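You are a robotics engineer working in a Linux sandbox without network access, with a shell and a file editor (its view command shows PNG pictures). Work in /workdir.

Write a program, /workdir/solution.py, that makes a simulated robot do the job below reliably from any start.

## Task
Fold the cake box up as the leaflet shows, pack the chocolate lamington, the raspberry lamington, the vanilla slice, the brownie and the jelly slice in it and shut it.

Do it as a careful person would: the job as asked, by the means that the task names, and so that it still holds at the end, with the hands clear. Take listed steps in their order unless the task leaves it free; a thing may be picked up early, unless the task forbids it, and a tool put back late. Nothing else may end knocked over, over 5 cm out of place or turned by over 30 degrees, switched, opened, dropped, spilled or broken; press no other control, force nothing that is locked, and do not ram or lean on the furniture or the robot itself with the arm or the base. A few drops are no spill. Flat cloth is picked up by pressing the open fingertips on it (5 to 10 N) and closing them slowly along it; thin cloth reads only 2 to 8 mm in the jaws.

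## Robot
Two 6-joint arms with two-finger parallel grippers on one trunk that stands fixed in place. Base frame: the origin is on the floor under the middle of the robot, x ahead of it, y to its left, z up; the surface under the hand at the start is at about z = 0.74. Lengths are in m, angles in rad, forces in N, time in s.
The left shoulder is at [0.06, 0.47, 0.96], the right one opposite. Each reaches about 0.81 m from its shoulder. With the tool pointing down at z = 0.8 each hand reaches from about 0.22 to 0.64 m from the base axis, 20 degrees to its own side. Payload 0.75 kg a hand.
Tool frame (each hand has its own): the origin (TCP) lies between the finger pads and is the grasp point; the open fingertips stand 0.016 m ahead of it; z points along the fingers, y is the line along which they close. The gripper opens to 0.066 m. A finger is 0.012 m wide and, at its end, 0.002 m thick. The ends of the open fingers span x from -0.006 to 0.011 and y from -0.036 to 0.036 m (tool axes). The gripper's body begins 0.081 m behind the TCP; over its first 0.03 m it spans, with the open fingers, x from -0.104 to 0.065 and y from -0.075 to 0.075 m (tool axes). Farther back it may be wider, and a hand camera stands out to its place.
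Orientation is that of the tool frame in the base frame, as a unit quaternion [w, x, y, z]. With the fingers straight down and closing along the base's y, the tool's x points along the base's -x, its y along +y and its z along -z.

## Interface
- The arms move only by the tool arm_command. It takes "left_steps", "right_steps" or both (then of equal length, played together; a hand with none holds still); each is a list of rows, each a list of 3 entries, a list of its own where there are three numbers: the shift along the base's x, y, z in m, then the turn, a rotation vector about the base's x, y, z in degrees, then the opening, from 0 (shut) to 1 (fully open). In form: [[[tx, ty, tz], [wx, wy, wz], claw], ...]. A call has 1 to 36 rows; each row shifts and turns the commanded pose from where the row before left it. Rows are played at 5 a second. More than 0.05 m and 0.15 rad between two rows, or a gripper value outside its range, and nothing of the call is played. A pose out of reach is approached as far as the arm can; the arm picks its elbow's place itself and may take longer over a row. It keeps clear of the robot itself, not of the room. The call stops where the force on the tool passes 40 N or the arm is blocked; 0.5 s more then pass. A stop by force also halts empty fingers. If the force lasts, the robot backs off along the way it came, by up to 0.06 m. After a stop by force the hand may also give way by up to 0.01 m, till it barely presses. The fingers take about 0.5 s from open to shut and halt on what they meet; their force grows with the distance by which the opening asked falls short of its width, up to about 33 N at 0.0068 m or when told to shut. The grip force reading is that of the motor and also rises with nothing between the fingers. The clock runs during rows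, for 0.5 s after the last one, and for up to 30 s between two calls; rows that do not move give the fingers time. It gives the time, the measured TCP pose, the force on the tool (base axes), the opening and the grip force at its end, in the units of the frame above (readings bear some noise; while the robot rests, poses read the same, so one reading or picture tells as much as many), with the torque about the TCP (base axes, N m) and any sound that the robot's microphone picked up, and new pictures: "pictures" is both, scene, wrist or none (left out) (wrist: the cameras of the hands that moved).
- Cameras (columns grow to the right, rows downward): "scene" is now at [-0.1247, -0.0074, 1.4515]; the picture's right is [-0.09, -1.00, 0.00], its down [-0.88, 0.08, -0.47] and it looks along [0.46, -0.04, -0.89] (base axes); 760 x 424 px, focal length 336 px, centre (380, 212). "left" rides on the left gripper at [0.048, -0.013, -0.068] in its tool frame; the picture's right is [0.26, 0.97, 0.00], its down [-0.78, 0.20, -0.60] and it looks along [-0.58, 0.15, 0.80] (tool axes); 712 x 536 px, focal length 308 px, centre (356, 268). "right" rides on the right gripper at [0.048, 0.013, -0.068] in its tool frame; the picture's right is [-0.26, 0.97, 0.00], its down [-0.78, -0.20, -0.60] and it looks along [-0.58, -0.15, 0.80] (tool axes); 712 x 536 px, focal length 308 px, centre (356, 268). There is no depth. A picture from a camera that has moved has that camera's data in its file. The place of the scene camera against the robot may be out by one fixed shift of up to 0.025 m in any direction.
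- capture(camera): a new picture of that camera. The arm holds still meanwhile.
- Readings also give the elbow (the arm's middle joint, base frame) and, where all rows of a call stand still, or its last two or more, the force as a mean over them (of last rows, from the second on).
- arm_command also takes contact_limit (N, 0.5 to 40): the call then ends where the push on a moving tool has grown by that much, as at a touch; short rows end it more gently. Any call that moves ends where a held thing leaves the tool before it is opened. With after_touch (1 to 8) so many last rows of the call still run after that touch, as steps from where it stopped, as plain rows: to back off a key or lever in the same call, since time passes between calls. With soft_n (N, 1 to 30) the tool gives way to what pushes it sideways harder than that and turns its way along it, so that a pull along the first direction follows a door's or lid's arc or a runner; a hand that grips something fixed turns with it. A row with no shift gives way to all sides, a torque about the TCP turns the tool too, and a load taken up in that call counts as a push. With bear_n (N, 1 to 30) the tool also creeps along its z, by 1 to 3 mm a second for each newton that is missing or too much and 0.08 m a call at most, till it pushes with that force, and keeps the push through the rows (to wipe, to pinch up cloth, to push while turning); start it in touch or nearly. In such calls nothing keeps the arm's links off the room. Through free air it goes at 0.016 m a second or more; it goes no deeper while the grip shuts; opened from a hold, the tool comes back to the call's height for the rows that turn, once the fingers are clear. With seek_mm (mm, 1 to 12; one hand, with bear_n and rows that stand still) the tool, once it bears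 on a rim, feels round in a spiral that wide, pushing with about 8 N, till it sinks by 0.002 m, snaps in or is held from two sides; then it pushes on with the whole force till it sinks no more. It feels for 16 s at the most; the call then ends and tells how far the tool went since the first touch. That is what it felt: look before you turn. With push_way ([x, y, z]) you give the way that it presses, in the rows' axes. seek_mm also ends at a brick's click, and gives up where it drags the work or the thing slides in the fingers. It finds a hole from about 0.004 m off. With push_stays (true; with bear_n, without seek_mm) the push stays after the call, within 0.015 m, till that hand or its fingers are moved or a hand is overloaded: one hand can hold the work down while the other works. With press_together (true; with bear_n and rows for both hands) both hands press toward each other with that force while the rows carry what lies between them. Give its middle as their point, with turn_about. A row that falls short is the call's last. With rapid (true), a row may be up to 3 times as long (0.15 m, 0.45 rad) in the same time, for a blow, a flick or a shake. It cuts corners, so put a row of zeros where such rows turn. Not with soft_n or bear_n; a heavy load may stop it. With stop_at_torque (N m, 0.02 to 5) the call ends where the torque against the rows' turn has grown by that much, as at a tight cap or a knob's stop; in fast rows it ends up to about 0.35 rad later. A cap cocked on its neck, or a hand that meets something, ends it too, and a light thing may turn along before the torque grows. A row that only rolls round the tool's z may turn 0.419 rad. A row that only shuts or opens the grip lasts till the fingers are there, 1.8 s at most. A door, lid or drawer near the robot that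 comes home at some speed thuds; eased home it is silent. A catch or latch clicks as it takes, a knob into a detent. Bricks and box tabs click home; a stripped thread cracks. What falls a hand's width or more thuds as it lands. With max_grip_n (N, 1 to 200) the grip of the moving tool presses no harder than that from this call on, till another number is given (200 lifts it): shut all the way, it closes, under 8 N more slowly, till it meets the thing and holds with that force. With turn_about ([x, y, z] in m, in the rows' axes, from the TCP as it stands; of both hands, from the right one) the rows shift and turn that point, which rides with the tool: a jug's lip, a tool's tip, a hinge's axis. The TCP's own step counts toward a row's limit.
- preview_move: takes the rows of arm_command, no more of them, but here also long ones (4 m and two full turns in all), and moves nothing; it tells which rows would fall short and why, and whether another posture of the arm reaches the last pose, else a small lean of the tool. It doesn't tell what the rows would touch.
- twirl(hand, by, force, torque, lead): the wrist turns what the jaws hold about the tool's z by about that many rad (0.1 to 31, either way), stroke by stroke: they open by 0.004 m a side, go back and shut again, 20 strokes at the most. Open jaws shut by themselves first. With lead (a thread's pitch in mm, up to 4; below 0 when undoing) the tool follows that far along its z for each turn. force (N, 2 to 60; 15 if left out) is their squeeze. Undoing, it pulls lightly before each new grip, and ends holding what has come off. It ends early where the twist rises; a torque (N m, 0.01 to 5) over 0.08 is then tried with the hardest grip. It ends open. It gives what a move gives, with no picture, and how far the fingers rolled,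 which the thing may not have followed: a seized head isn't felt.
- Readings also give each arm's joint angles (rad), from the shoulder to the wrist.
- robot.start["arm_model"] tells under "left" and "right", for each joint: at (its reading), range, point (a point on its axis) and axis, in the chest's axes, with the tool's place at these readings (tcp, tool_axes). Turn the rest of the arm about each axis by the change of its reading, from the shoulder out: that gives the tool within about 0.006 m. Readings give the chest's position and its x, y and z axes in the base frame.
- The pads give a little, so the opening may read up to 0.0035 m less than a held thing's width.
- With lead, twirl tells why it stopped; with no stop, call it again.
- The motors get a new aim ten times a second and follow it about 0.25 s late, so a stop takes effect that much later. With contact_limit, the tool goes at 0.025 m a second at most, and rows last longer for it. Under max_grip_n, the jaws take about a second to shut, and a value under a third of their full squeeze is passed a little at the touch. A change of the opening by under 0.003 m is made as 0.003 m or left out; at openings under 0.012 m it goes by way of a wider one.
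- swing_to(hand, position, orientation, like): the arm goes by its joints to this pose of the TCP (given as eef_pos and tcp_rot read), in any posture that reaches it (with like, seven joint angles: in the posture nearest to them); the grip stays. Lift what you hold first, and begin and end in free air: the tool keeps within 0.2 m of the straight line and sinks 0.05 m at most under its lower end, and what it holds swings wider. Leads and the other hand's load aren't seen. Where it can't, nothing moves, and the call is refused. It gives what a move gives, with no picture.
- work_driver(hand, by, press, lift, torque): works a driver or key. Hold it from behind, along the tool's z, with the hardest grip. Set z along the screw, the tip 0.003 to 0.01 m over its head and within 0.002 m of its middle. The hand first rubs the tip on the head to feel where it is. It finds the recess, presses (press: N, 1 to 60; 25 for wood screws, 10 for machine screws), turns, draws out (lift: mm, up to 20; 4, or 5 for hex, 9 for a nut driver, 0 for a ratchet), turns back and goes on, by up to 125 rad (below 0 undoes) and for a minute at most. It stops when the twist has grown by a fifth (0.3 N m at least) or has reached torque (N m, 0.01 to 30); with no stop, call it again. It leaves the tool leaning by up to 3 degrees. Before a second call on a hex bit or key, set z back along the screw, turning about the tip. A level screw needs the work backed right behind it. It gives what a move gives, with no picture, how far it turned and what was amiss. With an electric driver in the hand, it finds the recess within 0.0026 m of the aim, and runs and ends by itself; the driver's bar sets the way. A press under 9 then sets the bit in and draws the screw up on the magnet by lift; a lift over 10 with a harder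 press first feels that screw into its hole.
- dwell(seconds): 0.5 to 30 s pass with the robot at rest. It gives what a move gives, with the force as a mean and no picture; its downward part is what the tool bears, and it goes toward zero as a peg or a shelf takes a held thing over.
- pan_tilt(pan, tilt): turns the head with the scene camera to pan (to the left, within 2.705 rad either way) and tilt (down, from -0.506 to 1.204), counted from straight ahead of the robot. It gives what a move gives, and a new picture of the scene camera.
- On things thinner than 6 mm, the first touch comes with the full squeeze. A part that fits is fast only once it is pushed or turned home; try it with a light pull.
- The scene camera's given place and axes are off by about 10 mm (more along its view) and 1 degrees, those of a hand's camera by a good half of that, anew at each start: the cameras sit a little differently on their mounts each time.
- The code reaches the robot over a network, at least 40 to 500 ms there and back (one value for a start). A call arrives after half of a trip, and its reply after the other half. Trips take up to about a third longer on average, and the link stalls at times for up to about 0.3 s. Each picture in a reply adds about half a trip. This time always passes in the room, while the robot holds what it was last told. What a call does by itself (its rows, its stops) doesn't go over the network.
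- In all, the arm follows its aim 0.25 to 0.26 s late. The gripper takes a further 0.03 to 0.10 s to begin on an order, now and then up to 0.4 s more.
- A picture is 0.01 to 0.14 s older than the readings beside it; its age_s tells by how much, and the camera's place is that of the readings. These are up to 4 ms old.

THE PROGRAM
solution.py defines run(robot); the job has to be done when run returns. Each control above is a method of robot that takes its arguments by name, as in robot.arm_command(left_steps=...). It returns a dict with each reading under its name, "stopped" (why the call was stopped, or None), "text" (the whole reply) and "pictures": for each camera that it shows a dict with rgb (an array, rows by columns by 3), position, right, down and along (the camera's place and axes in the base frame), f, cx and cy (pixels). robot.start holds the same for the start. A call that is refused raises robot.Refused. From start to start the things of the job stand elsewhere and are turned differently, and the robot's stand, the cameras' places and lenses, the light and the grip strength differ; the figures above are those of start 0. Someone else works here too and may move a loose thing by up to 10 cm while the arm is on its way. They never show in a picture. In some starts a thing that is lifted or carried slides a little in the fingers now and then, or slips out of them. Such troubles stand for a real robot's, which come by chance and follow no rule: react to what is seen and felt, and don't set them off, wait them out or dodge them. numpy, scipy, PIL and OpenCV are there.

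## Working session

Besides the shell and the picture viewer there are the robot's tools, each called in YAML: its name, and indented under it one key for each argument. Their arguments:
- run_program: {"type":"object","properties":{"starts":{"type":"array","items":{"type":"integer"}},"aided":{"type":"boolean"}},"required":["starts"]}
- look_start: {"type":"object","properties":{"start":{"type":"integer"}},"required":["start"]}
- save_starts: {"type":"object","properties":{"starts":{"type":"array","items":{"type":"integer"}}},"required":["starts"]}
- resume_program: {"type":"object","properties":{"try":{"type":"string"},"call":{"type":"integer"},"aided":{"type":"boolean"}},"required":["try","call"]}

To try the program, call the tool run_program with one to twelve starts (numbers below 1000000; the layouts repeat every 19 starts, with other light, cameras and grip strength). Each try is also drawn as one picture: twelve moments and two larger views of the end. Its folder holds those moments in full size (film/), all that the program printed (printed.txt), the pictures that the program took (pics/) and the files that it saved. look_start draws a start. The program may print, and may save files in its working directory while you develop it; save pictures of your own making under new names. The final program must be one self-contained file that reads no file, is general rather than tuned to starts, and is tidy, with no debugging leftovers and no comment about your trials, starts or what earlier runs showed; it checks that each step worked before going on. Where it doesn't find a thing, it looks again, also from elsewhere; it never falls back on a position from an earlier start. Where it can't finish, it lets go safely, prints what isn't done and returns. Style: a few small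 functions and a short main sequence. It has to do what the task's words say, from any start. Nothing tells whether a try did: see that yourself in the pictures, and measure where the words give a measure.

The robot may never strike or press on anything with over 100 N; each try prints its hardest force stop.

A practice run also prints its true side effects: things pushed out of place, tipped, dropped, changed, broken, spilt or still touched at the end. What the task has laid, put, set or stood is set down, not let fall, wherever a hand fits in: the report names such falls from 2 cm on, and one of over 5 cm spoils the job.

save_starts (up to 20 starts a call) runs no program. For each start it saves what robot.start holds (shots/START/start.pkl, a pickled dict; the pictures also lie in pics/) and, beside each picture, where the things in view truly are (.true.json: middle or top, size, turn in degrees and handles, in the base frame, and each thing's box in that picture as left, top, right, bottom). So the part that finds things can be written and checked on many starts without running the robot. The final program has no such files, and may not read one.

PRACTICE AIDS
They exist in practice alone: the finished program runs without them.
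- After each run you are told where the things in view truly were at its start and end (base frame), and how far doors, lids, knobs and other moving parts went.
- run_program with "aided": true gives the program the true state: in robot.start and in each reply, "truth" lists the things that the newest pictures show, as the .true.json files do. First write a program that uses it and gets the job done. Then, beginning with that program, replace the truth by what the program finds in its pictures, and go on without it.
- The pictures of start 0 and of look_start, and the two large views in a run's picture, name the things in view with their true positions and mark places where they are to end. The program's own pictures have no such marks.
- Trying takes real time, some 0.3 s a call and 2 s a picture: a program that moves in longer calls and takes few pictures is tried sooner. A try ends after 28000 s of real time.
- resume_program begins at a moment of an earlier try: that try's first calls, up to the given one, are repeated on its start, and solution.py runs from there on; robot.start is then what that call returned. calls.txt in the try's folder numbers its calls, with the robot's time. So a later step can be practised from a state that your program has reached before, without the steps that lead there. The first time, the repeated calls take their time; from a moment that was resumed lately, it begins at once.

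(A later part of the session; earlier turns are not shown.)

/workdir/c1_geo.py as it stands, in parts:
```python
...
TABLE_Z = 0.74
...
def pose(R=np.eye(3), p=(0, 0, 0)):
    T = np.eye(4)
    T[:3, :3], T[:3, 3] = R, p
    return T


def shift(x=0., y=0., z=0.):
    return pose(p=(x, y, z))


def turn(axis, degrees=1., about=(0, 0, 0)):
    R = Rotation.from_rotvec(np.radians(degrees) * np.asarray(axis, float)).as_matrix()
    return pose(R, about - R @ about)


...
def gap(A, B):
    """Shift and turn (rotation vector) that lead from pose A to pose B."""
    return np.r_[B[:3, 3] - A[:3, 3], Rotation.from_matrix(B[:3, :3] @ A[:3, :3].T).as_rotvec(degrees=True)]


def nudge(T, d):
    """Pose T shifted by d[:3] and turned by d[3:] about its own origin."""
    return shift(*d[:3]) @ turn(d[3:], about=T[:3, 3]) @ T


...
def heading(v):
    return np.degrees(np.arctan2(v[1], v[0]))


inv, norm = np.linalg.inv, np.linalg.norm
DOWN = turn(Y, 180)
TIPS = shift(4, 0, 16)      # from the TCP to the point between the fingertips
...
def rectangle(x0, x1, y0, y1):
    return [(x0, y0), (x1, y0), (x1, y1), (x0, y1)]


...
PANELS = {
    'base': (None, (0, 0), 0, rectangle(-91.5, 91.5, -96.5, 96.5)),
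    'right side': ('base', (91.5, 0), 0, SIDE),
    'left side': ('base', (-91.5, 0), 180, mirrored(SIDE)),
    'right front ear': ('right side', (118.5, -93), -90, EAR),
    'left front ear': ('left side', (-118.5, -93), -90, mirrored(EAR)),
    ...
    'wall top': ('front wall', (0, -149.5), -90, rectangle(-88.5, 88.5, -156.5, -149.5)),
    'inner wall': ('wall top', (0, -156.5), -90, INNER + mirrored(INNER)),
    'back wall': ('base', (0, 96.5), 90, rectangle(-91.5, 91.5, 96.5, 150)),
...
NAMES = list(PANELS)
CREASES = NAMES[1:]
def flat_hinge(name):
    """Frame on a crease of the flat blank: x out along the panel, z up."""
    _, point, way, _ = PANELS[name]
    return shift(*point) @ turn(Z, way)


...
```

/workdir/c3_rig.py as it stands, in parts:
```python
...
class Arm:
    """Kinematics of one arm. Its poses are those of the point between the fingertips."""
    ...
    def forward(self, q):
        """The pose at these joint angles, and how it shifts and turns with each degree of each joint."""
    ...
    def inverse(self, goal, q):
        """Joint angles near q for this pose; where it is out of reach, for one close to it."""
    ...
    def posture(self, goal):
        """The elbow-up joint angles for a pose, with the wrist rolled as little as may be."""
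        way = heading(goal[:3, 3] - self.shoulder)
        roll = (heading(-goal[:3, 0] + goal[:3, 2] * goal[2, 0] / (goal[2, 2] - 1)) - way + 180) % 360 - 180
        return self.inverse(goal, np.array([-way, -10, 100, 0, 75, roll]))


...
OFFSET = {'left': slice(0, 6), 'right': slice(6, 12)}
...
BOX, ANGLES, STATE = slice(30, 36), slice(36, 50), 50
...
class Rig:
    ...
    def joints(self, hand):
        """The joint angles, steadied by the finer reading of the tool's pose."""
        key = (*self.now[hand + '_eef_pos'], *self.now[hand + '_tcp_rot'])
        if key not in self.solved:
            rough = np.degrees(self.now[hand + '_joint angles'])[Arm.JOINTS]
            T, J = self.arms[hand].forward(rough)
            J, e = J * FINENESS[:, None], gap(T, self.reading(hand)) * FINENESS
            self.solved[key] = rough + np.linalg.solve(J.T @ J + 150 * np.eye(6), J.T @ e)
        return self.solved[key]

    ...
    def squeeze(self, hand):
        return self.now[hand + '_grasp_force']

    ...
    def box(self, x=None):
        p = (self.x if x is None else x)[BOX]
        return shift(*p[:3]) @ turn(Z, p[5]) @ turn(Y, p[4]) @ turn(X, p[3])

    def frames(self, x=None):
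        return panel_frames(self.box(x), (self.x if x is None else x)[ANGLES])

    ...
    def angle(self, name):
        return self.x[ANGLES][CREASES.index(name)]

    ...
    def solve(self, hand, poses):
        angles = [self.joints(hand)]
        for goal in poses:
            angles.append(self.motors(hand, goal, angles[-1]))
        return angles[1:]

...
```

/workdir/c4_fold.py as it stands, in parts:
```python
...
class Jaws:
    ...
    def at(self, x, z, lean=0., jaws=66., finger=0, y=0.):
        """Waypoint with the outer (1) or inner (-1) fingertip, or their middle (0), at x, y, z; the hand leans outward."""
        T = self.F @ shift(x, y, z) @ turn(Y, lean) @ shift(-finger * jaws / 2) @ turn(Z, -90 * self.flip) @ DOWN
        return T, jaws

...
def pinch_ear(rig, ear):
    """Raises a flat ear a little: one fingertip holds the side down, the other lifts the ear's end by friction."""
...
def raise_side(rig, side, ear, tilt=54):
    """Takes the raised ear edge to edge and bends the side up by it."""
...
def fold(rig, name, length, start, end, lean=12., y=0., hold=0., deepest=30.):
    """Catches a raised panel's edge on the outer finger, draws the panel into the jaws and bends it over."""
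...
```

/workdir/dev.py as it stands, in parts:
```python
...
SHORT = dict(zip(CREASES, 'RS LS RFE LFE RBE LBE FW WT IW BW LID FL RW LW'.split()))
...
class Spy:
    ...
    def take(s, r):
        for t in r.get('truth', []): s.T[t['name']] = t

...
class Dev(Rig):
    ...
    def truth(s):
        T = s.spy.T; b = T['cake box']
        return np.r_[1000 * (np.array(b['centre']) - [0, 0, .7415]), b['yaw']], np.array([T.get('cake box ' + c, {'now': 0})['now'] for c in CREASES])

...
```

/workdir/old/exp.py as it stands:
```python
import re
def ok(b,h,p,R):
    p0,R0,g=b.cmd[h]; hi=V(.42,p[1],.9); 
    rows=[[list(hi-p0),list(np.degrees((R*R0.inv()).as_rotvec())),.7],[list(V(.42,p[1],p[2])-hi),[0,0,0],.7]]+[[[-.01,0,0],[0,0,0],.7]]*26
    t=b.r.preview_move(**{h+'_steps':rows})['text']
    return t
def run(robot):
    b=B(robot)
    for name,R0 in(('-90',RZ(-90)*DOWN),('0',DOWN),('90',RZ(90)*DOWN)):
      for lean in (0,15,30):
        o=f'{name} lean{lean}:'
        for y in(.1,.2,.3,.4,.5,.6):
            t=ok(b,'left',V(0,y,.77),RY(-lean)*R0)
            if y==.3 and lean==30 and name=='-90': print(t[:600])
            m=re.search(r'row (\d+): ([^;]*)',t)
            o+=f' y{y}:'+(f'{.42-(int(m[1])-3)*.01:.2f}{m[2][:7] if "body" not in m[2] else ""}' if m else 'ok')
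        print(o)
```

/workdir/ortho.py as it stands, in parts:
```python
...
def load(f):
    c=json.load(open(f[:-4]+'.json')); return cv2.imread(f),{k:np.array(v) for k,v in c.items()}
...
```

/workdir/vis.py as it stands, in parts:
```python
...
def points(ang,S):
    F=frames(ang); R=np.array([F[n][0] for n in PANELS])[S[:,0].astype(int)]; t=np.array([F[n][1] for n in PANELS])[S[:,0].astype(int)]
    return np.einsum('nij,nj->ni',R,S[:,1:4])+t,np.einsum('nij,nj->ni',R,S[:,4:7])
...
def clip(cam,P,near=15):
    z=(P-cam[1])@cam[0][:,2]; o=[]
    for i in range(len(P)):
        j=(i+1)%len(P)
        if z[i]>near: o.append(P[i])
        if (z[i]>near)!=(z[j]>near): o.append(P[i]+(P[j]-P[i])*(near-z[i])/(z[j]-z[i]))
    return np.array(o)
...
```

```bash
cd /workdir; cat c4_fold.py c5_front.py dev.py exp.py mk.py
```

```text
# ---------------------------------------------------------------- folding with one hand

class Jaws:
    """Poses of a hand that closes across a crease, in that crease's frame (x out along the flat panel, z up)."""

    def __init__(self, rig, frame, hand='left', camera_side=(-1, 1, 0)):
        self.rig, self.frame, self.hand = rig, frame, hand
        self.flip = np.sign(self.F[:3, 1] @ camera_side)

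    @property
    def F(self):
        return self.frame()

    def at(self, x, z, lean=0., jaws=66., finger=0, y=0.):
        """Waypoint with the outer (1) or inner (-1) fingertip, or their middle (0), at x, y, z; the hand leans outward."""
        T = self.F @ shift(x, y, z) @ turn(Y, lean) @ shift(-finger * jaws / 2) @ turn(Z, -90 * self.flip) @ DOWN
        return T, jaws

    def tip(self, finger):
        return carry(inv(self.F) @ self.rig.tool(self.hand), finger * self.flip * self.rig.width(self.hand) / 2 * Y)

    def lean(self):
        z = (inv(self.F) @ self.rig.tool(self.hand))[:3, 2]
        return np.degrees(np.arctan2(-z[0], -z[2]))

    def torque(self):
        return self.F[:3, 1] @ self.rig.now[self.hand + '_wrist_torque']

    def swept(self, x, z, lean, about, degrees):
        """The hand's poses, from where it is, as it shifts and leans about a point."""
        F, here = self.F, self.rig.tool(self.hand)
        about = self.tip(0) if about is None else np.asarray(about, float)
        return [F @ shift(x * u, 0, z * u) @ turn(Y, lean * u, about) @ inv(F) @ here
                for u in np.linspace(0, 1, int(abs(lean) / degrees - .01) + 2)]

    def step(self, x=0., z=0., lean=0., about=None, degrees=6., **options):
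        """Shifts and leans the hand's aim, so that a push that it exerts is kept."""
        rig, hand = self.rig, self.hand
        way = [rig.arms[hand].forward(q)[0] for q in rig.solve(hand, self.swept(x, z, lean, about, degrees))]
        aim = nudge(rig.aim[hand], -rig.trim[hand])
        return rig.play({hand: [(nudge(aim, gap(way[0], T)), rig.jaws[hand]) for T in way[1:]]}, degrees=8, **options)

    def go(self, x=0., z=0., lean=0., about=None, degrees=6., **options):
        """Shifts and leans the hand from where it is."""
        jaws = self.rig.jaws[self.hand]
        return self.rig.move(self.hand, *[(T, jaws) for T in self.swept(x, z, lean, about, degrees)[1:]], degrees=8, **options)

    def leave(self, mm=70.):
        """Draws the hand back along its fingers."""
        return self.go(mm * sin(self.lean()), mm * cos(self.lean()), mm=15)


def drag(rig, goal):
    """Slides the box to a pose on the table under two fingertips."""
    grasp = shift(0, 0, 3) @ DOWN
    rig.travel('left', shift(z=60) @ rig.box() @ grasp)
    rig.look('left')
    rig.settle('left', shift(z=6) @ rig.box() @ grasp, 66, 2)
    moved = goal @ inv(rig.box())
    down = shift(z=-2 - 8 * rig.give('left'))
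    rig.move('left', (down @ rig.box() @ grasp, 66), mm=5)
    say(rig.st('left'))
    rig.move('left', (down @ goal @ grasp, 66))
    short = gap(rig.tool('left'), goal @ grasp) * [1, 1, 0, 0, 0, 1]
    rig.move('left', (nudge(down @ goal @ grasp, short), 66))
    say(rig.st('left'))
    rig.disturbed(8, 3, moved)
    rig.move('left', (shift(z=70) @ goal @ grasp, 66))
    rig.look('left')
    say('drag', gap(goal, rig.box()))


def inward(rig, hand):
    """Which way along a crease the middle of the box lies."""
    return np.sign(carry(inv(hand.F), rig.box()[:3, 3])[1])


def pinch_ear(rig, ear):
    """Raises a flat ear a little: one fingertip holds the side down, the other lifts the ear's end by friction."""
    hand = Jaws(rig, lambda: rig.hinge(ear))
    y = 4 * inward(rig, hand)
    rig.travel('left', *hand.at(64, 50, 5.5, finger=1, y=y))
    rig.look('left')
    rig.settle('left', *hand.at(62, 9, 5.5, finger=1, y=y))
    rig.look('left')
    rig.settle('left', *hand.at(60.5, 3.5, 5.5, finger=1, y=y))
    depth = 5 + 20 * rig.give('left')
    hand.step(z=-depth, mm=4)
    least = hand.torque()
    say('pinch', rig.st('left', hand.F, hand.flip), f'L{hand.lean():.1f} T{least:.2f}', end='')
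    for n in range(12):
        hand.step(lean=-(1.5 if n == 0 else .5))
        least = min(least, hand.torque())
        if hand.torque() > least + .45:
            break
    say(' n', n, rig.st('left', hand.F, hand.flip), f'L{hand.lean():.1f} T{hand.torque():.2f}')
    rig.grip('left', 0, 8)
    say(rig.st('left', hand.F, hand.flip), end='')
    hand.step(lean=-34, about=hand.tip(-1), degrees=6)
    say(rig.st('left', hand.F, hand.flip), end='')
    rig.grip('left', 66)
    hand.go(z=50, lean=30)
    rig.disturbed()
    say('=>', rig.A())


def raise_side(rig, side, ear, tilt=54):
    """Takes the raised ear edge to edge and bends the side up by it."""
    hand = Jaws(rig, lambda: rig.hinge(side))
    e = rig.angle(ear)
    y = (93 + 35 * cos(e)) * np.sign((inv(hand.F) @ rig.hinge(ear))[1, 3])
    z = max(3, 35 * sin(e) - 4)
    rig.travel('left', *hand.at(27, z + 40, y=y), height=50)
    rig.look('left')
    rig.settle('left', *hand.at(27, z + 16, y=y))
    rig.settle('left', *hand.at(27, z, y=y))
    say('edge', rig.st('left', hand.F), end='')
    rig.grip('left', 0, 25)
    say(rig.st('left', hand.F), end='')
    hand.go(z=4, lean=-tilt, about=(0, 0, 0))
    say(rig.st('left', hand.F), end='')
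    rig.now.update(rig.robot.dwell(seconds=5))
    hand.go(z=3, lean=.5 * tilt, about=(0, 0, 0))
    say(rig.st('left', hand.F), end='')
    rig.grip('left', 58)
    hand.leave(50)
    rig.disturbed()
    say('=>', rig.A())


def fold(rig, name, length, start, end, lean=12., y=0., hold=0., deepest=30.):
    """Catches a raised panel's edge on the outer finger, draws the panel into the jaws and bends it over."""
    hand = Jaws(rig, lambda: rig.hinge(name))
    depth = min(deepest, (length * sin(start) - .5) / cos(lean))

    def holding(angle, lean, jaws=None, out=0., back=0.):
        up, across, normal = (np.array([sin(a), cos(a)]) for a in (lean, lean + 90, -angle))
        tip = length * np.array([cos(angle), sin(angle)]) - 1.5 * normal + (back - depth) * up + (out - .095 * depth) * across
        width = (1.5 - tip @ normal) / sin(angle + lean)
        return hand.at(*tip, lean, jaws or width, 1, y)[0], jaws or 0

    def arc(a, b):
        return [holding(*(np.array(a) + u * np.subtract(b, a))) for u in np.linspace(0, 1, int(abs(b[0] - a[0]) // 7) + 2)[1:]]

    jaws = min(66, depth / np.tan(np.radians(start + lean)) + 26)
    rig.travel('left', *holding(start, lean, jaws, 8, depth + 25), height=50)
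    rig.look('left')
    rig.settle('left', *holding(start, lean, jaws, 6, depth + 8))
    rig.settle('left', *holding(start, lean, jaws, 5, 2), tries=1)
    rig.settle('left', *holding(start, lean, jaws, 0, 0), tries=1)
    say(f'fold d{depth:.0f}', rig.st('left', hand.F, hand.flip), end='')
    rig.move('left', holding(start, lean, jaws - 20), holding(start, lean), mm=3)
    say(rig.st('left', hand.F, hand.flip), end='')
    upright = (max(start + 1, 85 - lean), lean)
    rig.move('left', *arc((start, lean), upright), degrees=6)
    say(rig.st('left', hand.F, hand.flip), end='')
    over, rest = (end, 87 - end), max(start, set_after(end - 10), 50)
    rig.move('left', *arc(upright, over), degrees=6)
    say(rig.st('left', hand.F, hand.flip), end='')
    if hold:
        rig.now.update(rig.robot.dwell(seconds=hold))
        rest += 10
    rest = min(rest, 87)
    rig.move('left', *arc(over, (rest, 87 - rest)), degrees=7)
    say(rig.st('left', hand.F, hand.flip), end='')
    rig.grip('left', 36)
    hand.leave(depth + 30)
    rig.disturbed()
    say('=>', rig.A())


# ---------------------------------------------------------------- folding with two hands

def reaching(rig, hand, point, spare=25., least=0.):
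    """A pose with the fingertips at point, leaning back toward the shoulder as far as the reach demands."""
    way = point - rig.arms[hand].shoulder
    lean = max(least, np.degrees(np.arcsin(np.clip((norm(way[:2]) - 590 + spare) / 216, 0, .9))))
    return shift(*point) @ turn(Z, heading(way)) @ turn(Y, -lean) @ DOWN


def hold_down(rig, hand, goal, newtons, jaws=0.):
    """Presses the fingertips on the box at this pose."""
    rig.travel(hand, shift(z=45) @ goal, jaws)
    rig.settle(hand, shift(z=8) @ goal, jaws, 2)
    rig.move(hand, (shift(z=-newtons * rig.give(hand)) @ goal, jaws), mm=5)
    say('hold', rig.st(hand))


def let_go(rig, hand, mm=60.):
    rig.move(hand, (shift(z=mm) @ rig.tool(hand), rig.jaws[hand]), mm=15)


def fold_ear(rig, ear, end=138, hold=10):
    """Sweeps an ear round with the shut left fingers, while the right hand holds the box."""
    def pushing(angle, clear=0., up=0.):
        H = rig.hinge(ear)
        p = carry(H @ turn(Y, -angle), (36, 0, -11 - clear))
        return shift(p[0], p[1], 37 + up) @ turn(Z, heading(rig.box()[:3, 0]) - 90) @ DOWN, 0

    def arc(a, b):
        return [pushing(u) for u in np.linspace(a, b, int(abs(b - a) // 12) + 2)]

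    start = rig.angle(ear)
    rig.travel('left', *pushing(start, 8, 35), height=80)
    rig.settle('left', *pushing(start, 8, 22), tolerance=2)
    rig.move('left', pushing(start, 8), *arc(start, end))
    say('ear', rig.st('left'), end='')
    rig.settle('left', *pushing(end), tries=1)
    say(rig.st('left'), end='')
    rig.now.update(rig.robot.dwell(seconds=hold))
    rig.move('left', *arc(end, 75), pushing(70, 3, 45))
    rig.expect(ear, set_after(end), 12)
    rig.disturbed(2, 1)
    say('=>', rig.A())

# ================================================================ development only
import pickle, base64, time
np.set_printoptions(precision=1, suppress=True, linewidth=200)
SHORT = dict(zip(CREASES, 'RS LS RFE LFE RBE LBE FW WT IW BW LID FL RW LW'.split()))
KEEP = ('x', 'P', 'aim', 'trim', 'going', 'jaws', 'mount')


class Spy:
    def __init__(s, robot, n0, T):
        s.r, s.n, s.T, s.start, s.Refused, s.log, s.rig = robot, n0, T, robot.start, robot.Refused, {}, None
        s.take(robot.start)

    def take(s, r):
        for t in r.get('truth', []): s.T[t['name']] = t

    def __getattr__(s, name):
        def call(**k):
            if s.rig: s.rig.snap()
            r = getattr(s.r, name)(**k); s.n += 1; s.take(r)
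            for l in r['text'].split('\n'):
                if l.strip() and not l.startswith(('taken', 'time_s', 'left_', 'right_', 'chest', 'head pan', 'left joints allow', 'right joints allow', 'stops so far', 'picture')):
                    print(f'  [{s.n}] ' + l.replace('hand out of reach, approached as far as the arm can', 'OOR')[:120])
            return r
        return call


class Dev(Rig):
    def __init__(s, robot, pin=True):
        st = pickle.loads(base64.b64decode(RESUME)) if RESUME else None
        spy = Spy(robot, st['n'] if st else 0, st['T'] if st else {})
        s.pin, s.looks, s.score = pin, [], 0
        if st:
            spy.start = {**st['now'], **robot.start, 'arm_model': st['now']['arm_model'], 'chest position': st['now']['chest position']}
        super().__init__(spy); spy.rig = s; s.spy = spy
        if st: s.__dict__.update(st['state'])

    def snap(s):
        extra = {k: v for k, v in s.__dict__.items() if k in KEEP or k in getattr(Rig, 'MORE', ())}
        now = {k: v for k, v in s.now.items() if k not in ('pictures', 'truth', 'text')}
        now.update({k: s.spy.start[k] for k in ('arm_model', 'chest position')})
        s.spy.log[s.spy.n] = pickle.dumps(dict(n=s.spy.n, T=s.spy.T, now=now, state=extra))

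    def play(s, *a, **k):
        s.snap(); keep = s.spy.rig; s.spy.rig = None
        try: return super().play(*a, **k)
        finally: s.spy.rig = keep

    def truth(s):
        T = s.spy.T; b = T['cake box']
        return np.r_[1000 * (np.array(b['centre']) - [0, 0, .7415]), b['yaw']], np.array([T.get('cake box ' + c, {'now': 0})['now'] for c in CREASES])

    def A(s):
        return ' '.join(f'{SHORT[c]}={a:.0f}' for c, a in zip(CREASES, s.truth()[1]) if abs(a) > 1.5)

    def st(s, hand, F=None, k=0):
        F = s.box() if F is None else F; p = carry(inv(F) @ s.tool(hand), [0, k * s.width(hand) / 2, 0]); f = F[:3, :3].T @ s.force(hand)
        b = s.truth()[0]; d = carry(inv(s.box()), b[:3])
        return (f' [{s.spy.n}]({p[0]:.0f},{p[1]:.0f},{p[2]:.0f} w{s.width(hand):.0f} g{s.squeeze(hand):.0f} F{f[0]:.0f},{f[1]:.0f},{f[2]:.0f}'
                f' b{d[0]:.0f},{d[1]:.0f},{b[2]:.0f} y{b[3] - s.x[BOX][5]:.0f} {s.A()})')

    def capture(s, camera):
        p = super().capture(camera)
        s.looks.append(dict(n=s.spy.n, camera=camera, x=s.x.copy(), P=s.P.copy(), mount=dict(s.mount), now={k: v for k, v in s.now.items() if k not in ('text', 'truth')}, T=dict(s.spy.T)))
        s.looks[-1]['now']['pictures'] = {camera: s.now['pictures'][camera]}
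        return p

    def use_truth(s):
        b, a = s.truth()
        for i, v, sp in zip((0, 1, 5), b[[0, 1, 3]], (6, 6, 2)): s.forget(BOX.start + i, v, sp)
        for c, v in zip(CREASES, a): s.expect(c, v, .5)

    def look(s, camera, *a, **k):
        if not s.pin:
            p = super().look(camera, *a, **k)
        else:
            p = s.capture(camera)
            b, a = s.truth(); s.disturbed(1, .3)
            if abs(b[:2] - s.x[BOX][:2]).max() > 25 or abs(b[3] - s.x[BOX][5]) > 8: s.use_truth()
            for c, v in zip(CREASES, a): s.expect(c, v, .5)
            s.x, s.P, s.score = s.fit(p, s.x)
        im = np.ascontiguousarray(np.clip(p.rgb[..., ::-1], 0, 255).astype(np.uint8)); cam = s.camera(p)
        for name, T in s.frames().items():
            O = np.array(PANELS[name][3], float); O = carry(T, np.c_[O, np.zeros(len(O))])
            for a_, b_ in zip(O, np.roll(O, -1, 0)):
                uv, z = p.project(cam, np.linspace(a_, b_, 12)); uv = uv[z > 15]
                if len(uv) > 1: cv2.polylines(im, [np.round(uv * 16).astype(np.int32)], False, (255, 0, 255), 1, cv2.LINE_AA, shift=4)
        cv2.imwrite(f'see_{s.spy.n:03d}_{camera}.jpg', im)
        return p

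    def done(s):
        s.snap(); pickle.dump(s.spy.log, open('states.pkl', 'wb')); pickle.dump((s.spy.start['arm_model'], s.looks), open('looks.pkl', 'wb'))


def run(robot):
    rig = Dev(robot)
    try: trial(rig)
    except Failed as e: print('FAILED', e)
    finally: rig.done()



LEVEL = 1
def say(*a, level=1, **k):
    if level <= LEVEL: print(*a, **k)

def trial(rig):
    drag(rig,shift(420,320))
    pinch_ear(rig,'left front ear'); rig.look('left')
    if rig.angle('left front ear')<4: return
    raise_side(rig,'left side','left front ear'); rig.look('left')
    if rig.angle('left side')<10: return
    fold(rig,'left side',53,rig.angle('left side'),144,hold=30); rig.look('left')
    drag(rig,shift(400,330))
    rig.travel('left',rig.box()@shift(0,40,130)@DOWN)
    p=carry(rig.box(),(0,-185,3)); rig.travel('right',reaching(rig,'right',p+80*Z)); rig.look('right')
    hold_down(rig,'right',reaching(rig,'right',carry(rig.box(),(0,-185,3))),15)
    fold_ear(rig,'right front ear'); rig.grip('left',66); rig.look('left')
    fold_ear(rig,'left front ear'); rig.grip('left',66); rig.look('left')
    let_go(rig,'right'); rig.look('scene')
# usage: mk.py [run call]   builds solution.py for experiments (optionally with the state of an earlier try)
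import sys,glob,pickle,base64
st=''
if len(sys.argv)>2:
    d=glob.glob(f'runs/{int(sys.argv[1]):03d}_*')[0]; st=base64.b64encode(pickle.load(open(d+'/states.pkl','rb'))[int(sys.argv[2])]).decode(); print(d)
s=''.join(open(f).read() for f in sorted(glob.glob('c[0-9]_*.py')))
open('solution.py','w').write(s+f'\nRESUME={st!r}\n'+open('dev.py').read()+open('exp.py').read())
import solution
```

View /workdir/start0/pics/000_scene.png

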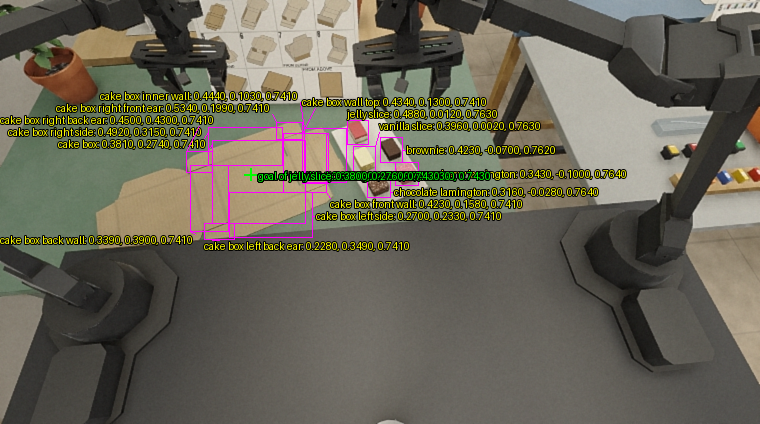

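```bash
cd /workdir; ls runs | tail -5; ls runs/037*; cat runs/037*/printed.txt | tail -30; nproc; python3 -c "import mujoco" ; cat shots/10/*scene*.true.json | head -c 3500
```

```text
034_start10
035_start10
035_start33
036_start10
037_start10
calls.txt
film
film.png
looks.pkl
pics
printed.txt
see_066_left.jpg
see_073_left.jpg
see_075_left.jpg
see_079_left.jpg
see_098_left.jpg
solution.py
states.pkl
 [69](0,1,2 w66 g0 F-7,3,17 b-1,1,-1 y1 RS=82 RFE=-2)
 [71](64,-0,3 w65 g0 F-10,-1,17 b63,0,-1 y5 RS=82 RFE=-2)
drag [ 0.7 -1.8  0.  -0.   0.   3.7]
pinch  [84](64,6,1 w66 g0 F-0,-0,3 b1,2,0 y-1 RS=82 RFE=-2) L4.7 T0.18 n 8  [93](64,6,2 w66 g1 F1,2,6 b1,2,0 y-1 RS=82 RFE=-2) L-0.4 T0.49
 [94](30,6,1 w0 g0 F2,1,0 b1,-2,0 y0 RS=82 RFE=-2) [95](33,8,4 w0 g0 F1,-1,1 b1,-3,0 y0 RS=82 RFE=-2)=> RS=82 RFE=-2
2cat: 'shots/10/*scene*.true.json': No such file or directory
```

```bash
cd /workdir; python3 -c "
import importlib
for m in ['mujoco','pybullet','numba','torch','jax','matplotlib','sklearn','skimage']:
    try:
        x=importlib.import_module(m); print(m, getattr(x,'__version__','?'))
    except Exception as e: print(m,'NO',e)
"; which gcc g++ cc; ls shots/10 shots/10/pics; free -g
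```

```text
mujoco 3.10.0
pybullet NO No module named 'pybullet'
numba NO No module named 'numba'
torch NO No module named 'torch'
jax NO No module named 'jax'
matplotlib NO No module named 'matplotlib'
sklearn NO No module named 'sklearn'
skimage NO No module named 'skimage'
shots/10:
pics
start.pkl

shots/10/pics:
000_left.json
000_left.png
000_left.true.json
000_right.json
000_right.png
000_right.true.json
000_scene.json
000_scene.png
000_scene.true.json
               total        used        free      shared  buff/cache   available
Mem:               3           0           3           0           0           3
Swap:              0           0           0which: no gcc in (/usr/local/sbin:/usr/local/bin:/usr/sbin:/usr/bin:/sbin:/bin)
which: no g++ in (/usr/local/sbin:/usr/local/bin:/usr/sbin:/usr/bin:/sbin:/bin)
which: no cc in (/usr/local/sbin:/usr/local/bin:/usr/sbin:/usr/bin:/sbin:/bin)
```

```bash
cd /workdir; cat > sim.py <<'EOF'
# my own rough model (from measurements) of the arms and the blank, for trying out manoeuvres offline
import glob, pickle, copy, sys, mujoco
exec(''.join(open(f).read() for f in sorted(glob.glob('/workdir/c[0-9]_*.py'))))
RESUME=''
exec(open('/workdir/dev.py').read())
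START=pickle.load(open('/workdir/shots/10/start.pkl','rb'))
def fmt(v): return ' '.join(f'{x:.6g}' for x in np.ravel(v))
def quat(R): return np.roll(Rotation.from_matrix(R).as_quat(),1)
def boxpts(lo,hi): return np.array([[x,y,z] for x in (lo[0],hi[0]) for y in (lo[1],hi[1]) for z in (lo[2],hi[2])],float)
def finger(s,L=75): return np.array([[x,s*y,0] for x in (-4.8,4.9) for y in (0,2.4)]+[[x,s*y,-L] for x in (-4.8-.352*L,4.9+.213*L) for y in (.095*L,2.4+.4*L)])
BODY={'rail':boxpts((-22,-77,-112),(18,77,-85)),'cam':boxpts((32,-26,-100),(60,26,-74)),'d405':boxpts((-110,-22,-140),(-55,22,-98)),'palm':boxpts((-40,-35,-200),(36,35,-112))}
def build(k=1.,mass=.06,muf=.8,mut=.5,muc=.4,cakes=()):
    meshes={}; 
    def mesh(n,P): meshes[n]=np.array(P,float)/1000; return n
    def panel(n):
        O=np.array(PANELS[n][3],float); par,pt,way,_=PANELS[n]
        if n=='inner wall': O=np.array(rectangle(-87,87,-205.7,-156.5))
        if n=='base': O=np.array(rectangle(-91.5,91.5,-96.5,96.5))
        P=np.r_[np.c_[O,np.full(len(O),1.5)],np.c_[O,np.full(len(O),-1.5)]]
        area=abs(np.cross(np.c_[O,0*O[:,0]],np.roll(np.c_[O,0*O[:,0]],-1,0))[:,2].sum())/2
        g=f'<geom name="{n}" type="mesh" mesh="{mesh("m"+n,P)}" mass="{mass*area/140000}" friction="{muc}" contype="1" conaffinity="7"/>'
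        if par is None: j='<freejoint name="box"/>'
        else:
            H=flat_hinge(n); L=dict(ear=50,wing=175,flap=156).get(n.split()[-1],183)
            kk=k*.011*57.3*L/183
            j=f'<joint name="{n}" pos="{fmt(H[:3,3]/1000)}" axis="{fmt(-H[:3,1])}" stiffness="{kk}" damping="{kk*.03}" armature="2e-5" frictionloss="{kk*.015}"/>'
        return f'<body name="{n}">{j}{g}'+''.join(panel(c) for c in NAMES if PANELS[c][0]==n)+'</body>'
    arms='';act='';eq=''
    kp=[43,265,227,10.4,37.1,10.4];da=[5.76,20,18.5,1.41,4.8,.6];fl=[.15,2.6,1.3,.05,.1,.03];ar=[.1,.395,.383,.02,.05,.01]
    for h in ('left','right'):
        a=Arm(START,h); s=''
        for i in range(6):
            s+=f'<body name="{h}{i}" gravcomp="1"><inertial pos="{fmt(a.points[i]/1000)}" mass=".3" diaginertia="1e-3 1e-3 1e-3"/><joint name="{h}{i}" pos="{fmt(a.points[i]/1000)}" axis="{fmt(a.axes[i])}" ref="{np.radians(a.at[i])}" range="{fmt(np.radians(a.range[i]))}" damping="{da[i]}" frictionloss="{fl[i]}" armature="{ar[i]}" solimpfriction=".99 .999 .001"/>'
            if i in(1,2): s+=f'<geom name="{h} link{i}" type="capsule" size=".03" fromto="{fmt(a.points[i]/1000)} {fmt(a.points[[0,2,4][i]]/1000)}" contype="2" conaffinity="0"/>'
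            act+=f'<position name="{h}{i}" joint="{h}{i}" kp="{kp[i]}"/>'
        s+=f'<body name="{h}" gravcomp="1" pos="{fmt(a.home[:3,3]/1000)}" quat="{fmt(quat(a.home[:3,:3]))}">'
        for n,P in BODY.items(): s+=f'<geom name="{h} {n}" type="mesh" mesh="{mesh(n,P)}" mass=".05" contype="2" conaffinity="{8 if h=="left" else 2}" friction=".5"/>'
        for sg in(1,-1):
            s+=f'<body gravcomp="1"><joint name="{h}f{sg}" type="slide" axis="0 {sg} 0" range="-.001 .033" armature=".24" damping="60"/><geom name="{h} f{sg:+d}" type="mesh" mesh="{mesh(f"f{sg}",finger(sg))}" mass=".03" friction="{muf} .003" condim="4" contype="2" conaffinity="0"/></body>'
            act+=f'<position name="{h}f{sg}" joint="{h}f{sg}" kp="9700" forcerange="-33 33"/>'
        eq+=f'<joint joint1="{h}f1" joint2="{h}f-1" solref=".004 1" solimp=".99 .999 .001"/>'
        arms+=s+'</body>'*7
    ck=''.join(f'<body pos="{c[0]/1000} {c[1]/1000} .018"><freejoint/><geom name="cake{i}" type="mesh" mesh="{mesh("cake",boxpts((-22,-22,-14),(22,22,14)))}" mass=".03" contype="1" conaffinity="7"/></body>' for i,c in enumerate(cakes))
    b=panel('base')
    xml=f'''<mujoco><compiler angle="radian"/><option timestep=".002" integrator="implicitfast" cone="elliptic" impratio="10"/><default><geom solref=".005 1" solimp=".97 .995 .0005"/></default>
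    <asset>{''.join(f'<mesh name="{n}" vertex="{fmt(P)}"/>' for n,P in meshes.items())}</asset><worldbody><geom name="table" type="plane" size="2 2 .1" friction="{mut}" contype="4" conaffinity="3"/>{b}{arms}{ck}</worldbody><equality>{eq}</equality><actuator>{act}</actuator></mujoco>'''
    return mujoco.MjModel.from_xml_string(xml)

class Sim:
    Refused=ValueError
    def __init__(s,box=(400,330,0),sets={},**k):
        s.m=m=build(**k); s.d=d=mujoco.MjData(m); s.arm={h:Arm(START,h) for h in OFFSET}
        s.cq=np.array([m.joint(c).qposadr[0] for c in CREASES]); s.q={h:np.array([m.joint(f'{h}{i}').qposadr[0] for i in range(6)]) for h in OFFSET}
        s.u={h:m.actuator(h+'0').id for h in OFFSET}; s.set=np.array([sets.get(SHORT[c],0.) for c in CREASES],float)
        d.qpos[:7]=[box[0]/1000,box[1]/1000,.0015,*quat(turn(Z,box[2])[:3,:3])]; d.qpos[s.cq]=np.radians(s.set)
        s.cmd={};s.open={};s.qc={};s.frames=[];s.locked=False;s.peak={}
        for h,p in(('left',(350,350,280)),('right',(350,-150,250))):
            T=shift(*p)@DOWN; q=s.arm[h].posture(T); s.qc[h]=q; d.qpos[s.q[h]]=d.ctrl[s.u[h]:s.u[h]+6]=np.radians(q); s.cmd[h]=T@inv(TIPS); s.open[h]=66.
            d.ctrl[s.u[h]+6:s.u[h]+8]=d.qpos[s.q[h][-1]+1:s.q[h][-1]+3]=.033
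        s.wait(.3); s.start={**START,**s.reply()}
    def wait(s,t):
        for _ in range(int(round(t/.02))):
            a=np.degrees(s.d.qpos[s.cq]); e=a-s.set
            s.set=np.maximum(s.set,np.where(a>15,.6*(a-15),-99)); s.set=np.minimum(s.set,a+15); s.set+=.02*np.where(abs(e)>12,e,0)/170
            s.m.qpos_spring[s.cq]=np.radians(s.set)
            if not s.locked and abs(a[6:9]-90).max()<12 and abs(a[6:9].sum()-270)<6: s.locked=True; print('  CLICK')
            if s.locked: s.m.qpos_spring[s.cq[6:9]]=np.pi/2; s.m.jnt_stiffness[[s.m.joint(c).id for c in CREASES[6:9]]]=5
            mujoco.mj_step(s.m,s.d,10)
    def tool(s,h): return pose(s.d.body(h).xmat.reshape(3,3),1000*s.d.body(h).xpos)
    def wrench(s,h):
        T,J=s.arm[h].forward(np.degrees(s.d.qpos[s.q[h]])); J=np.r_[np.degrees(J[:3])/1000,J[3:]]
        w=-np.linalg.solve(J@J.T+1e-5*np.eye(6),J@s.d.actuator_force[s.u[h]:s.u[h]+6]); return w[:3],w[3:]+np.cross(T[:3,:3]@TIPS[:3,3]/1000,w[:3])
    def reply(s,stopped=None,text=''):
        r=dict(stopped=stopped,text=text+(stopped or ''),time_s=s.d.time)
        for h in OFFSET:
            T=s.tool(h)@inv(TIPS); q=np.zeros(7); q[Arm.JOINTS]=s.d.qpos[s.q[h]]; f,t=s.wrench(h)
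            r.update({h+'_eef_pos':T[:3,3]/1000+TABLE_Z*Z,h+'_tcp_rot':quat(T[:3,:3]),h+'_force':f,h+'_wrist_torque':t,h+'_joint angles':q,
                      h+'_width':max(0,s.d.qpos[s.q[h][-1]+1:s.q[h][-1]+3].sum()),h+'_grasp_force':abs(s.d.actuator_force[s.u[h]+6])})
        B=s.d.body('base'); R=B.xmat.reshape(3,3)
        r['truth']=[dict(name='cake box',centre=B.xpos+[0,0,.74],yaw=heading(R[:,0]))]+[dict(name='cake box '+c,now=a) for c,a in zip(CREASES,np.degrees(s.d.qpos[s.cq]))]
        return r
    def dwell(s,seconds): s.wait(seconds); return s.reply()
    def arm_command(s,left_steps=None,right_steps=None,max_grip_n=None,**k):
        st={h:r for h,r in(('left',left_steps),('right',right_steps)) if r}; stopped=None; text=''
        for h in st:
            if max_grip_n: g=min(33,max_grip_n); s.m.actuator_forcerange[s.u[h]+6:s.u[h]+8]=-g,33
        for i in range(len(next(iter(st.values())))):
            q0={h:s.qc[h] for h in st}; o0=dict(s.open)
            for h,r in st.items():
                s.cmd[h]=nudge(s.cmd[h],np.r_[1000*np.array(r[i][0]),r[i][1]]); s.open[h]=66*r[i][2]; a=s.arm[h]
                s.qc[h]=np.clip(a.inverse(s.cmd[h]@TIPS,s.qc[h]),*a.range.T); e=gap(a.forward(s.qc[h])[0],s.cmd[h]@TIPS)
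                if norm(e[:3])>4 or norm(e[3:])>4: text=f'{h} hand out of reach {e}'
            for j in range(1,6):
                for h in st:
                    s.d.ctrl[s.u[h]:s.u[h]+6]=np.radians(q0[h]+(s.qc[h]-q0[h])*j/5); o=o0[h]+(s.open[h]-o0[h])*j/5
                    s.d.ctrl[s.u[h]+6:s.u[h]+8]=(o if o>.1 else -7)/2000
                s.wait(.04)
            s.note()
            if s.every and (i%s.every==s.every-1): s.shot()
            if any(max([f for n,f in s.contacts(True) if h in n],default=0)>45 and norm(s.wrench(h)[0])>40 for h in st): stopped='force stop'; break
        if stopped:
            for h in st: s.qc[h]=np.degrees(s.d.qpos[s.q[h]]); s.d.ctrl[s.u[h]:s.u[h]+6]=s.d.qpos[s.q[h]]; s.cmd[h]=s.tool(h)@inv(TIPS)
        s.wait(.9); return s.reply(stopped,text)
    every=0
    def contacts(s,raw=False):
        out={}; f=np.zeros(6)
        for i,c in enumerate(s.d.contact):
            n=sorted((SHORT.get(s.m.geom(g).name,s.m.geom(g).name) for g in c.geom),key=lambda n:not n.startswith(('left','right')))
            mujoco.mj_contactForce(s.m,s.d,i,f); out['/'.join(n)]=out.get('/'.join(n),0)+f[0]
        out=[(n,f) for n,f in out.items() if f>.7 and not('table' in n and not n.startswith(('left','right')))]
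        return out if raw else ' '.join(f'{n.replace("left ","L").replace("right ","R")}:{f:.0f}' for n,f in out)
    def note(s):
        for n,f in s.contacts(True):
            if n.startswith(('left','right')) and ' f' not in n.split('/')[0]: s.peak[n]=max(s.peak.get(n,0),round(f))
    view=(90,0); centre=None; zoom=1.5; size=(300,240)
    def shot(s,label='',view=None):
        az,el=view or s.view; R=(turn(Z,az)@turn(X,90-el))[:3,:3]; W,H=s.size; im=np.full((H,W,3),255,np.uint8); faces=[]
        c=np.array(s.centre if s.centre is not None else 1000*s.d.body('base').xpos+40*Z)
        px=lambda P:np.round(16*(((P-c)@R)[:,:2]*[s.zoom,-s.zoom]+[W/2,H/2])).astype(np.int32)
        for g in range(s.m.ngeom):
            n=s.m.geom(g).name; i=s.m.geom_dataid[g]
            if i<0: continue
            V=s.m.mesh_vert[s.m.mesh_vertadr[i]:][:s.m.mesh_vertnum[i]]; V=1000*(V@s.d.geom_xmat[g].reshape(3,3).T+s.d.geom_xpos[g])
            col=(60,130,200) if n in PANELS else (200,80,60) if n.startswith('left') else (60,160,60) if n.startswith('right') else (150,100,250)
            if n in PANELS and 'ear' in n: col=(40,40,230)
            faces.append((((V-c)@R)[:,2].mean(),cv2.convexHull(px(V)),col))
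        for _,P,col in sorted(faces,key=lambda f:f[0]):
            o=im.copy(); cv2.fillConvexPoly(o,P,col,cv2.LINE_AA,4); im=cv2.addWeighted(o,.25,im,.75,0); cv2.polylines(im,[P],True,col,1,cv2.LINE_AA,4)
        if el==0: y=int(H/2+c[2]*s.zoom); cv2.line(im,(0,y),(W,y),(0,0,0))
        cv2.putText(im,f'{len(s.frames)} {label}',(2,12),0,.4,(0,0,0)); cv2.rectangle(im,(0,0),(W,H),(0,0,0)); s.frames.append(im)
    def film(s,cols=4):
        F=s.frames+[s.frames[0]*0]*(-len(s.frames)%cols); cv2.imwrite('/workdir/a.png',np.vstack([np.hstack(F[i:i+cols]) for i in range(0,len(F),cols)]))

class Off(Dev):
    noise=0.; rng=np.random.default_rng(0); shots=False
    def __init__(s,sim): s.sim=sim; super().__init__(sim); s.look('left')
    def snap(s): pass
    def look(s,camera='left',*a,**k):
        s.spy.take(s.sim.reply()); b,a=s.truth(); n=s.noise*s.rng.normal(size=17)
        s.x[BOX][[0,1,5]]=b[[0,1,3]]+n[:3]*[1,1,.5]; s.x[ANGLES]=a+1.5*n[3:]
    def st(s,*a,**k):
        if s.shots: s.sim.shot(str(s.spy.n))
        return super().st(*a,**k)[:-1]+' | '+s.sim.contacts()+')'
EOF
cat > s1.py <<'EOF'
exec(open('sim.py').read())
t=time.time()
sim=Sim((345,330,0)); rig=Off(sim); rig.shots=True; sim.view=(0,0); sim.centre=(440,330,50)
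pinch_ear(rig,'right back ear'); rig.look()
raise_side(rig,'right side','right back ear'); rig.look()
fold(rig,'right side',53,rig.angle('right side'),140,hold=20); rig.look()
print(time.time()-t, sim.d.time, sim.peak); sim.film()
EOF
python3 s1.py
```

```text
pinch  [10](60,5,-1 w66 g1 F0,16,23 b-0,-0,-0 y0  | Lf+1/table:17 Rlink2/Rpalm:213904) L5.5 T-0.61 n 4  [15](60,5,-1 w66 g0 F1,12,19 b0,-0,0 y-0  | Lf+1/table:9 Lf-1/RS:6 Rlink2/Rpalm:213873) L2.4 T0.08
 [16](59,4,-1 w63 g8 F1,11,18 b0,0,0 y0  | Lf+1/table:2 Lf-1/RS:13 Lf+1/RBE:8 Rlink2/Rpalm:213868) [17](49,3,33 w55 g8 F4,11,14 b1,1,0 y-0 RBE=35 | Lf+1/RBE:10 Lf-1/RBE:8 Rlink2/Rpalm:213857)=> RBE=13
edge  [22](27,126,3 w66 g0 F0,-0,6 b-0,-0,-0 y0 RBE=13 | Rlink2/Rpalm:213816) [23](27,126,3 w48 g25 F0,-0,6 b-0,-0,-0 y0 RBE=13 | Lf+1/RBE:25 Lf-1/RBE:25 Rlink2/Rpalm:213812) [24](12,128,26 w48 g25 F2,1,12 b-6,3,3 y-1 RS=48 RBE=15 | Lf+1/RBE:26 Lf-1/RBE:24 Lf-1/BW:1 Rlink2/Rpalm:213802) [26](23,125,22 w45 g25 F-7,1,9 b7,-12,22 y6 RS=16 RBE=17 BW=-3 LID=-2 | Lf+1/RBE:25 Lf-1/RBE:24 Rlink2/Rpalm:213781)=> RS=19 LFE=2 RBE=15 BW=-4 LID=-2
fold d17  [34](45,-0,-1 w54 g1 F-2,2,8 b-9,-128,-0 y-1 RS=21 RBE=13 | Lf+1/table:8 Rlink2/Rpalm:213750) [35](26,-4,4 w0 g26 F-3,3,7 b30,-138,3 y2 RS=72 | Lf+1/RBE:15 Lf-1/RBE:21 Rlink2/Rpalm:213746) [36](5,-7,36 w0 g18 F11,-8,-3 b-19,-135,24 y-20 RS=58 LS=4 RBE=21 BW=-4 LID=4 LW=3 | Lf+1/RBE:12 Lf-1/RBE:10 Lf-1/LID:2 Rlink2/Rpalm:213742) [37](-30,-0,20 w0 g14 F1,-1,7 b-48,-130,-0 y-18 RS=35 RBE=11 | Rlink2/Rpalm:213734) [39](4,-1,32 w0 g14 F-12,9,4 b-48,-130,-0 y-18 RS=35 RBE=11 | Rlink2/Rpalm:213709)=> RS=35 RBE=11
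5.703245401382446 93.99999999996233 {'right link2/right palm': 214005}
```

```bash
cd /workdir; python3 - <<'EOF'
s=open('sim.py').read()
s=s.replace('contype="1" conaffinity="7"','contype="1" conaffinity="15"').replace('contype="4" conaffinity="3"','contype="4" conaffinity="11"')
s=s.replace('''contype="2" conaffinity="0"''','''contype="{2 if h=="left" else 8}" conaffinity="{8 if h=="left" else 0}"''').replace('''contype="2" conaffinity="{8 if h=="left" else 2}"''','''contype="{2 if h=="left" else 8}" conaffinity="{8 if h=="left" else 0}"''')
open('sim.py','w').write(s)
EOF
python3 s1.py
```

```text
pinch  [10](60,5,-1 w66 g1 F0,16,23 b-0,-0,-0 y0  | Lf+1/table:17) L5.5 T-0.61 n 4  [15](60,5,-1 w66 g0 F1,12,19 b0,-0,0 y-0  | Lf+1/table:9 Lf-1/RS:6) L2.4 T0.08
 [16](59,4,-1 w63 g8 F1,11,18 b0,0,0 y0  | Lf+1/table:2 Lf-1/RS:13 Lf+1/RBE:8) [17](49,3,33 w55 g8 F4,11,14 b1,1,0 y-0 RBE=35 | Lf+1/RBE:10 Lf-1/RBE:8)=> RBE=13
edge  [22](27,126,3 w66 g0 F0,-0,6 b-0,-0,-0 y0 RBE=13 | ) [23](27,126,3 w48 g25 F0,-0,6 b-0,-0,-0 y0 RBE=13 | Lf+1/RBE:25 Lf-1/RBE:25) [24](12,128,26 w48 g25 F2,1,12 b-6,3,3 y-1 RS=48 RBE=15 | Lf+1/RBE:26 Lf-1/RBE:24 Lf-1/BW:1) [26](23,125,22 w45 g25 F-7,1,9 b7,-12,22 y6 RS=16 RBE=17 BW=-3 LID=-2 | Lf+1/RBE:25 Lf-1/RBE:24)=> RS=19 LFE=2 RBE=15 BW=-4 LID=-2
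fold d17  [34](45,-0,-1 w54 g1 F-2,2,8 b-9,-128,-0 y-1 RS=21 RBE=13 | Lf+1/table:8) [35](28,-2,7 w0 g26 F-2,3,9 b33,-140,4 y3 RS=72 RBE=-2 LBE=2 BW=3 | Lf+1/RBE:17 Lf-1/RBE:23) [36](6,-4,35 w0 g24 F11,-8,-3 b-21,-137,16 y-16 RS=63 LS=6 RBE=14 LW=2 | Lf+1/RBE:23 Lf-1/RBE:22) [37](-30,-0,20 w0 g14 F1,-1,7 b-53,-133,-0 y-18 RS=35 RBE=11 | ) [39](4,-1,32 w0 g14 F-12,9,4 b-53,-133,-0 y-18 RS=35 RBE=11 | )=> RS=35 RBE=11
5.621550798416138 93.99999999996233 {}
```

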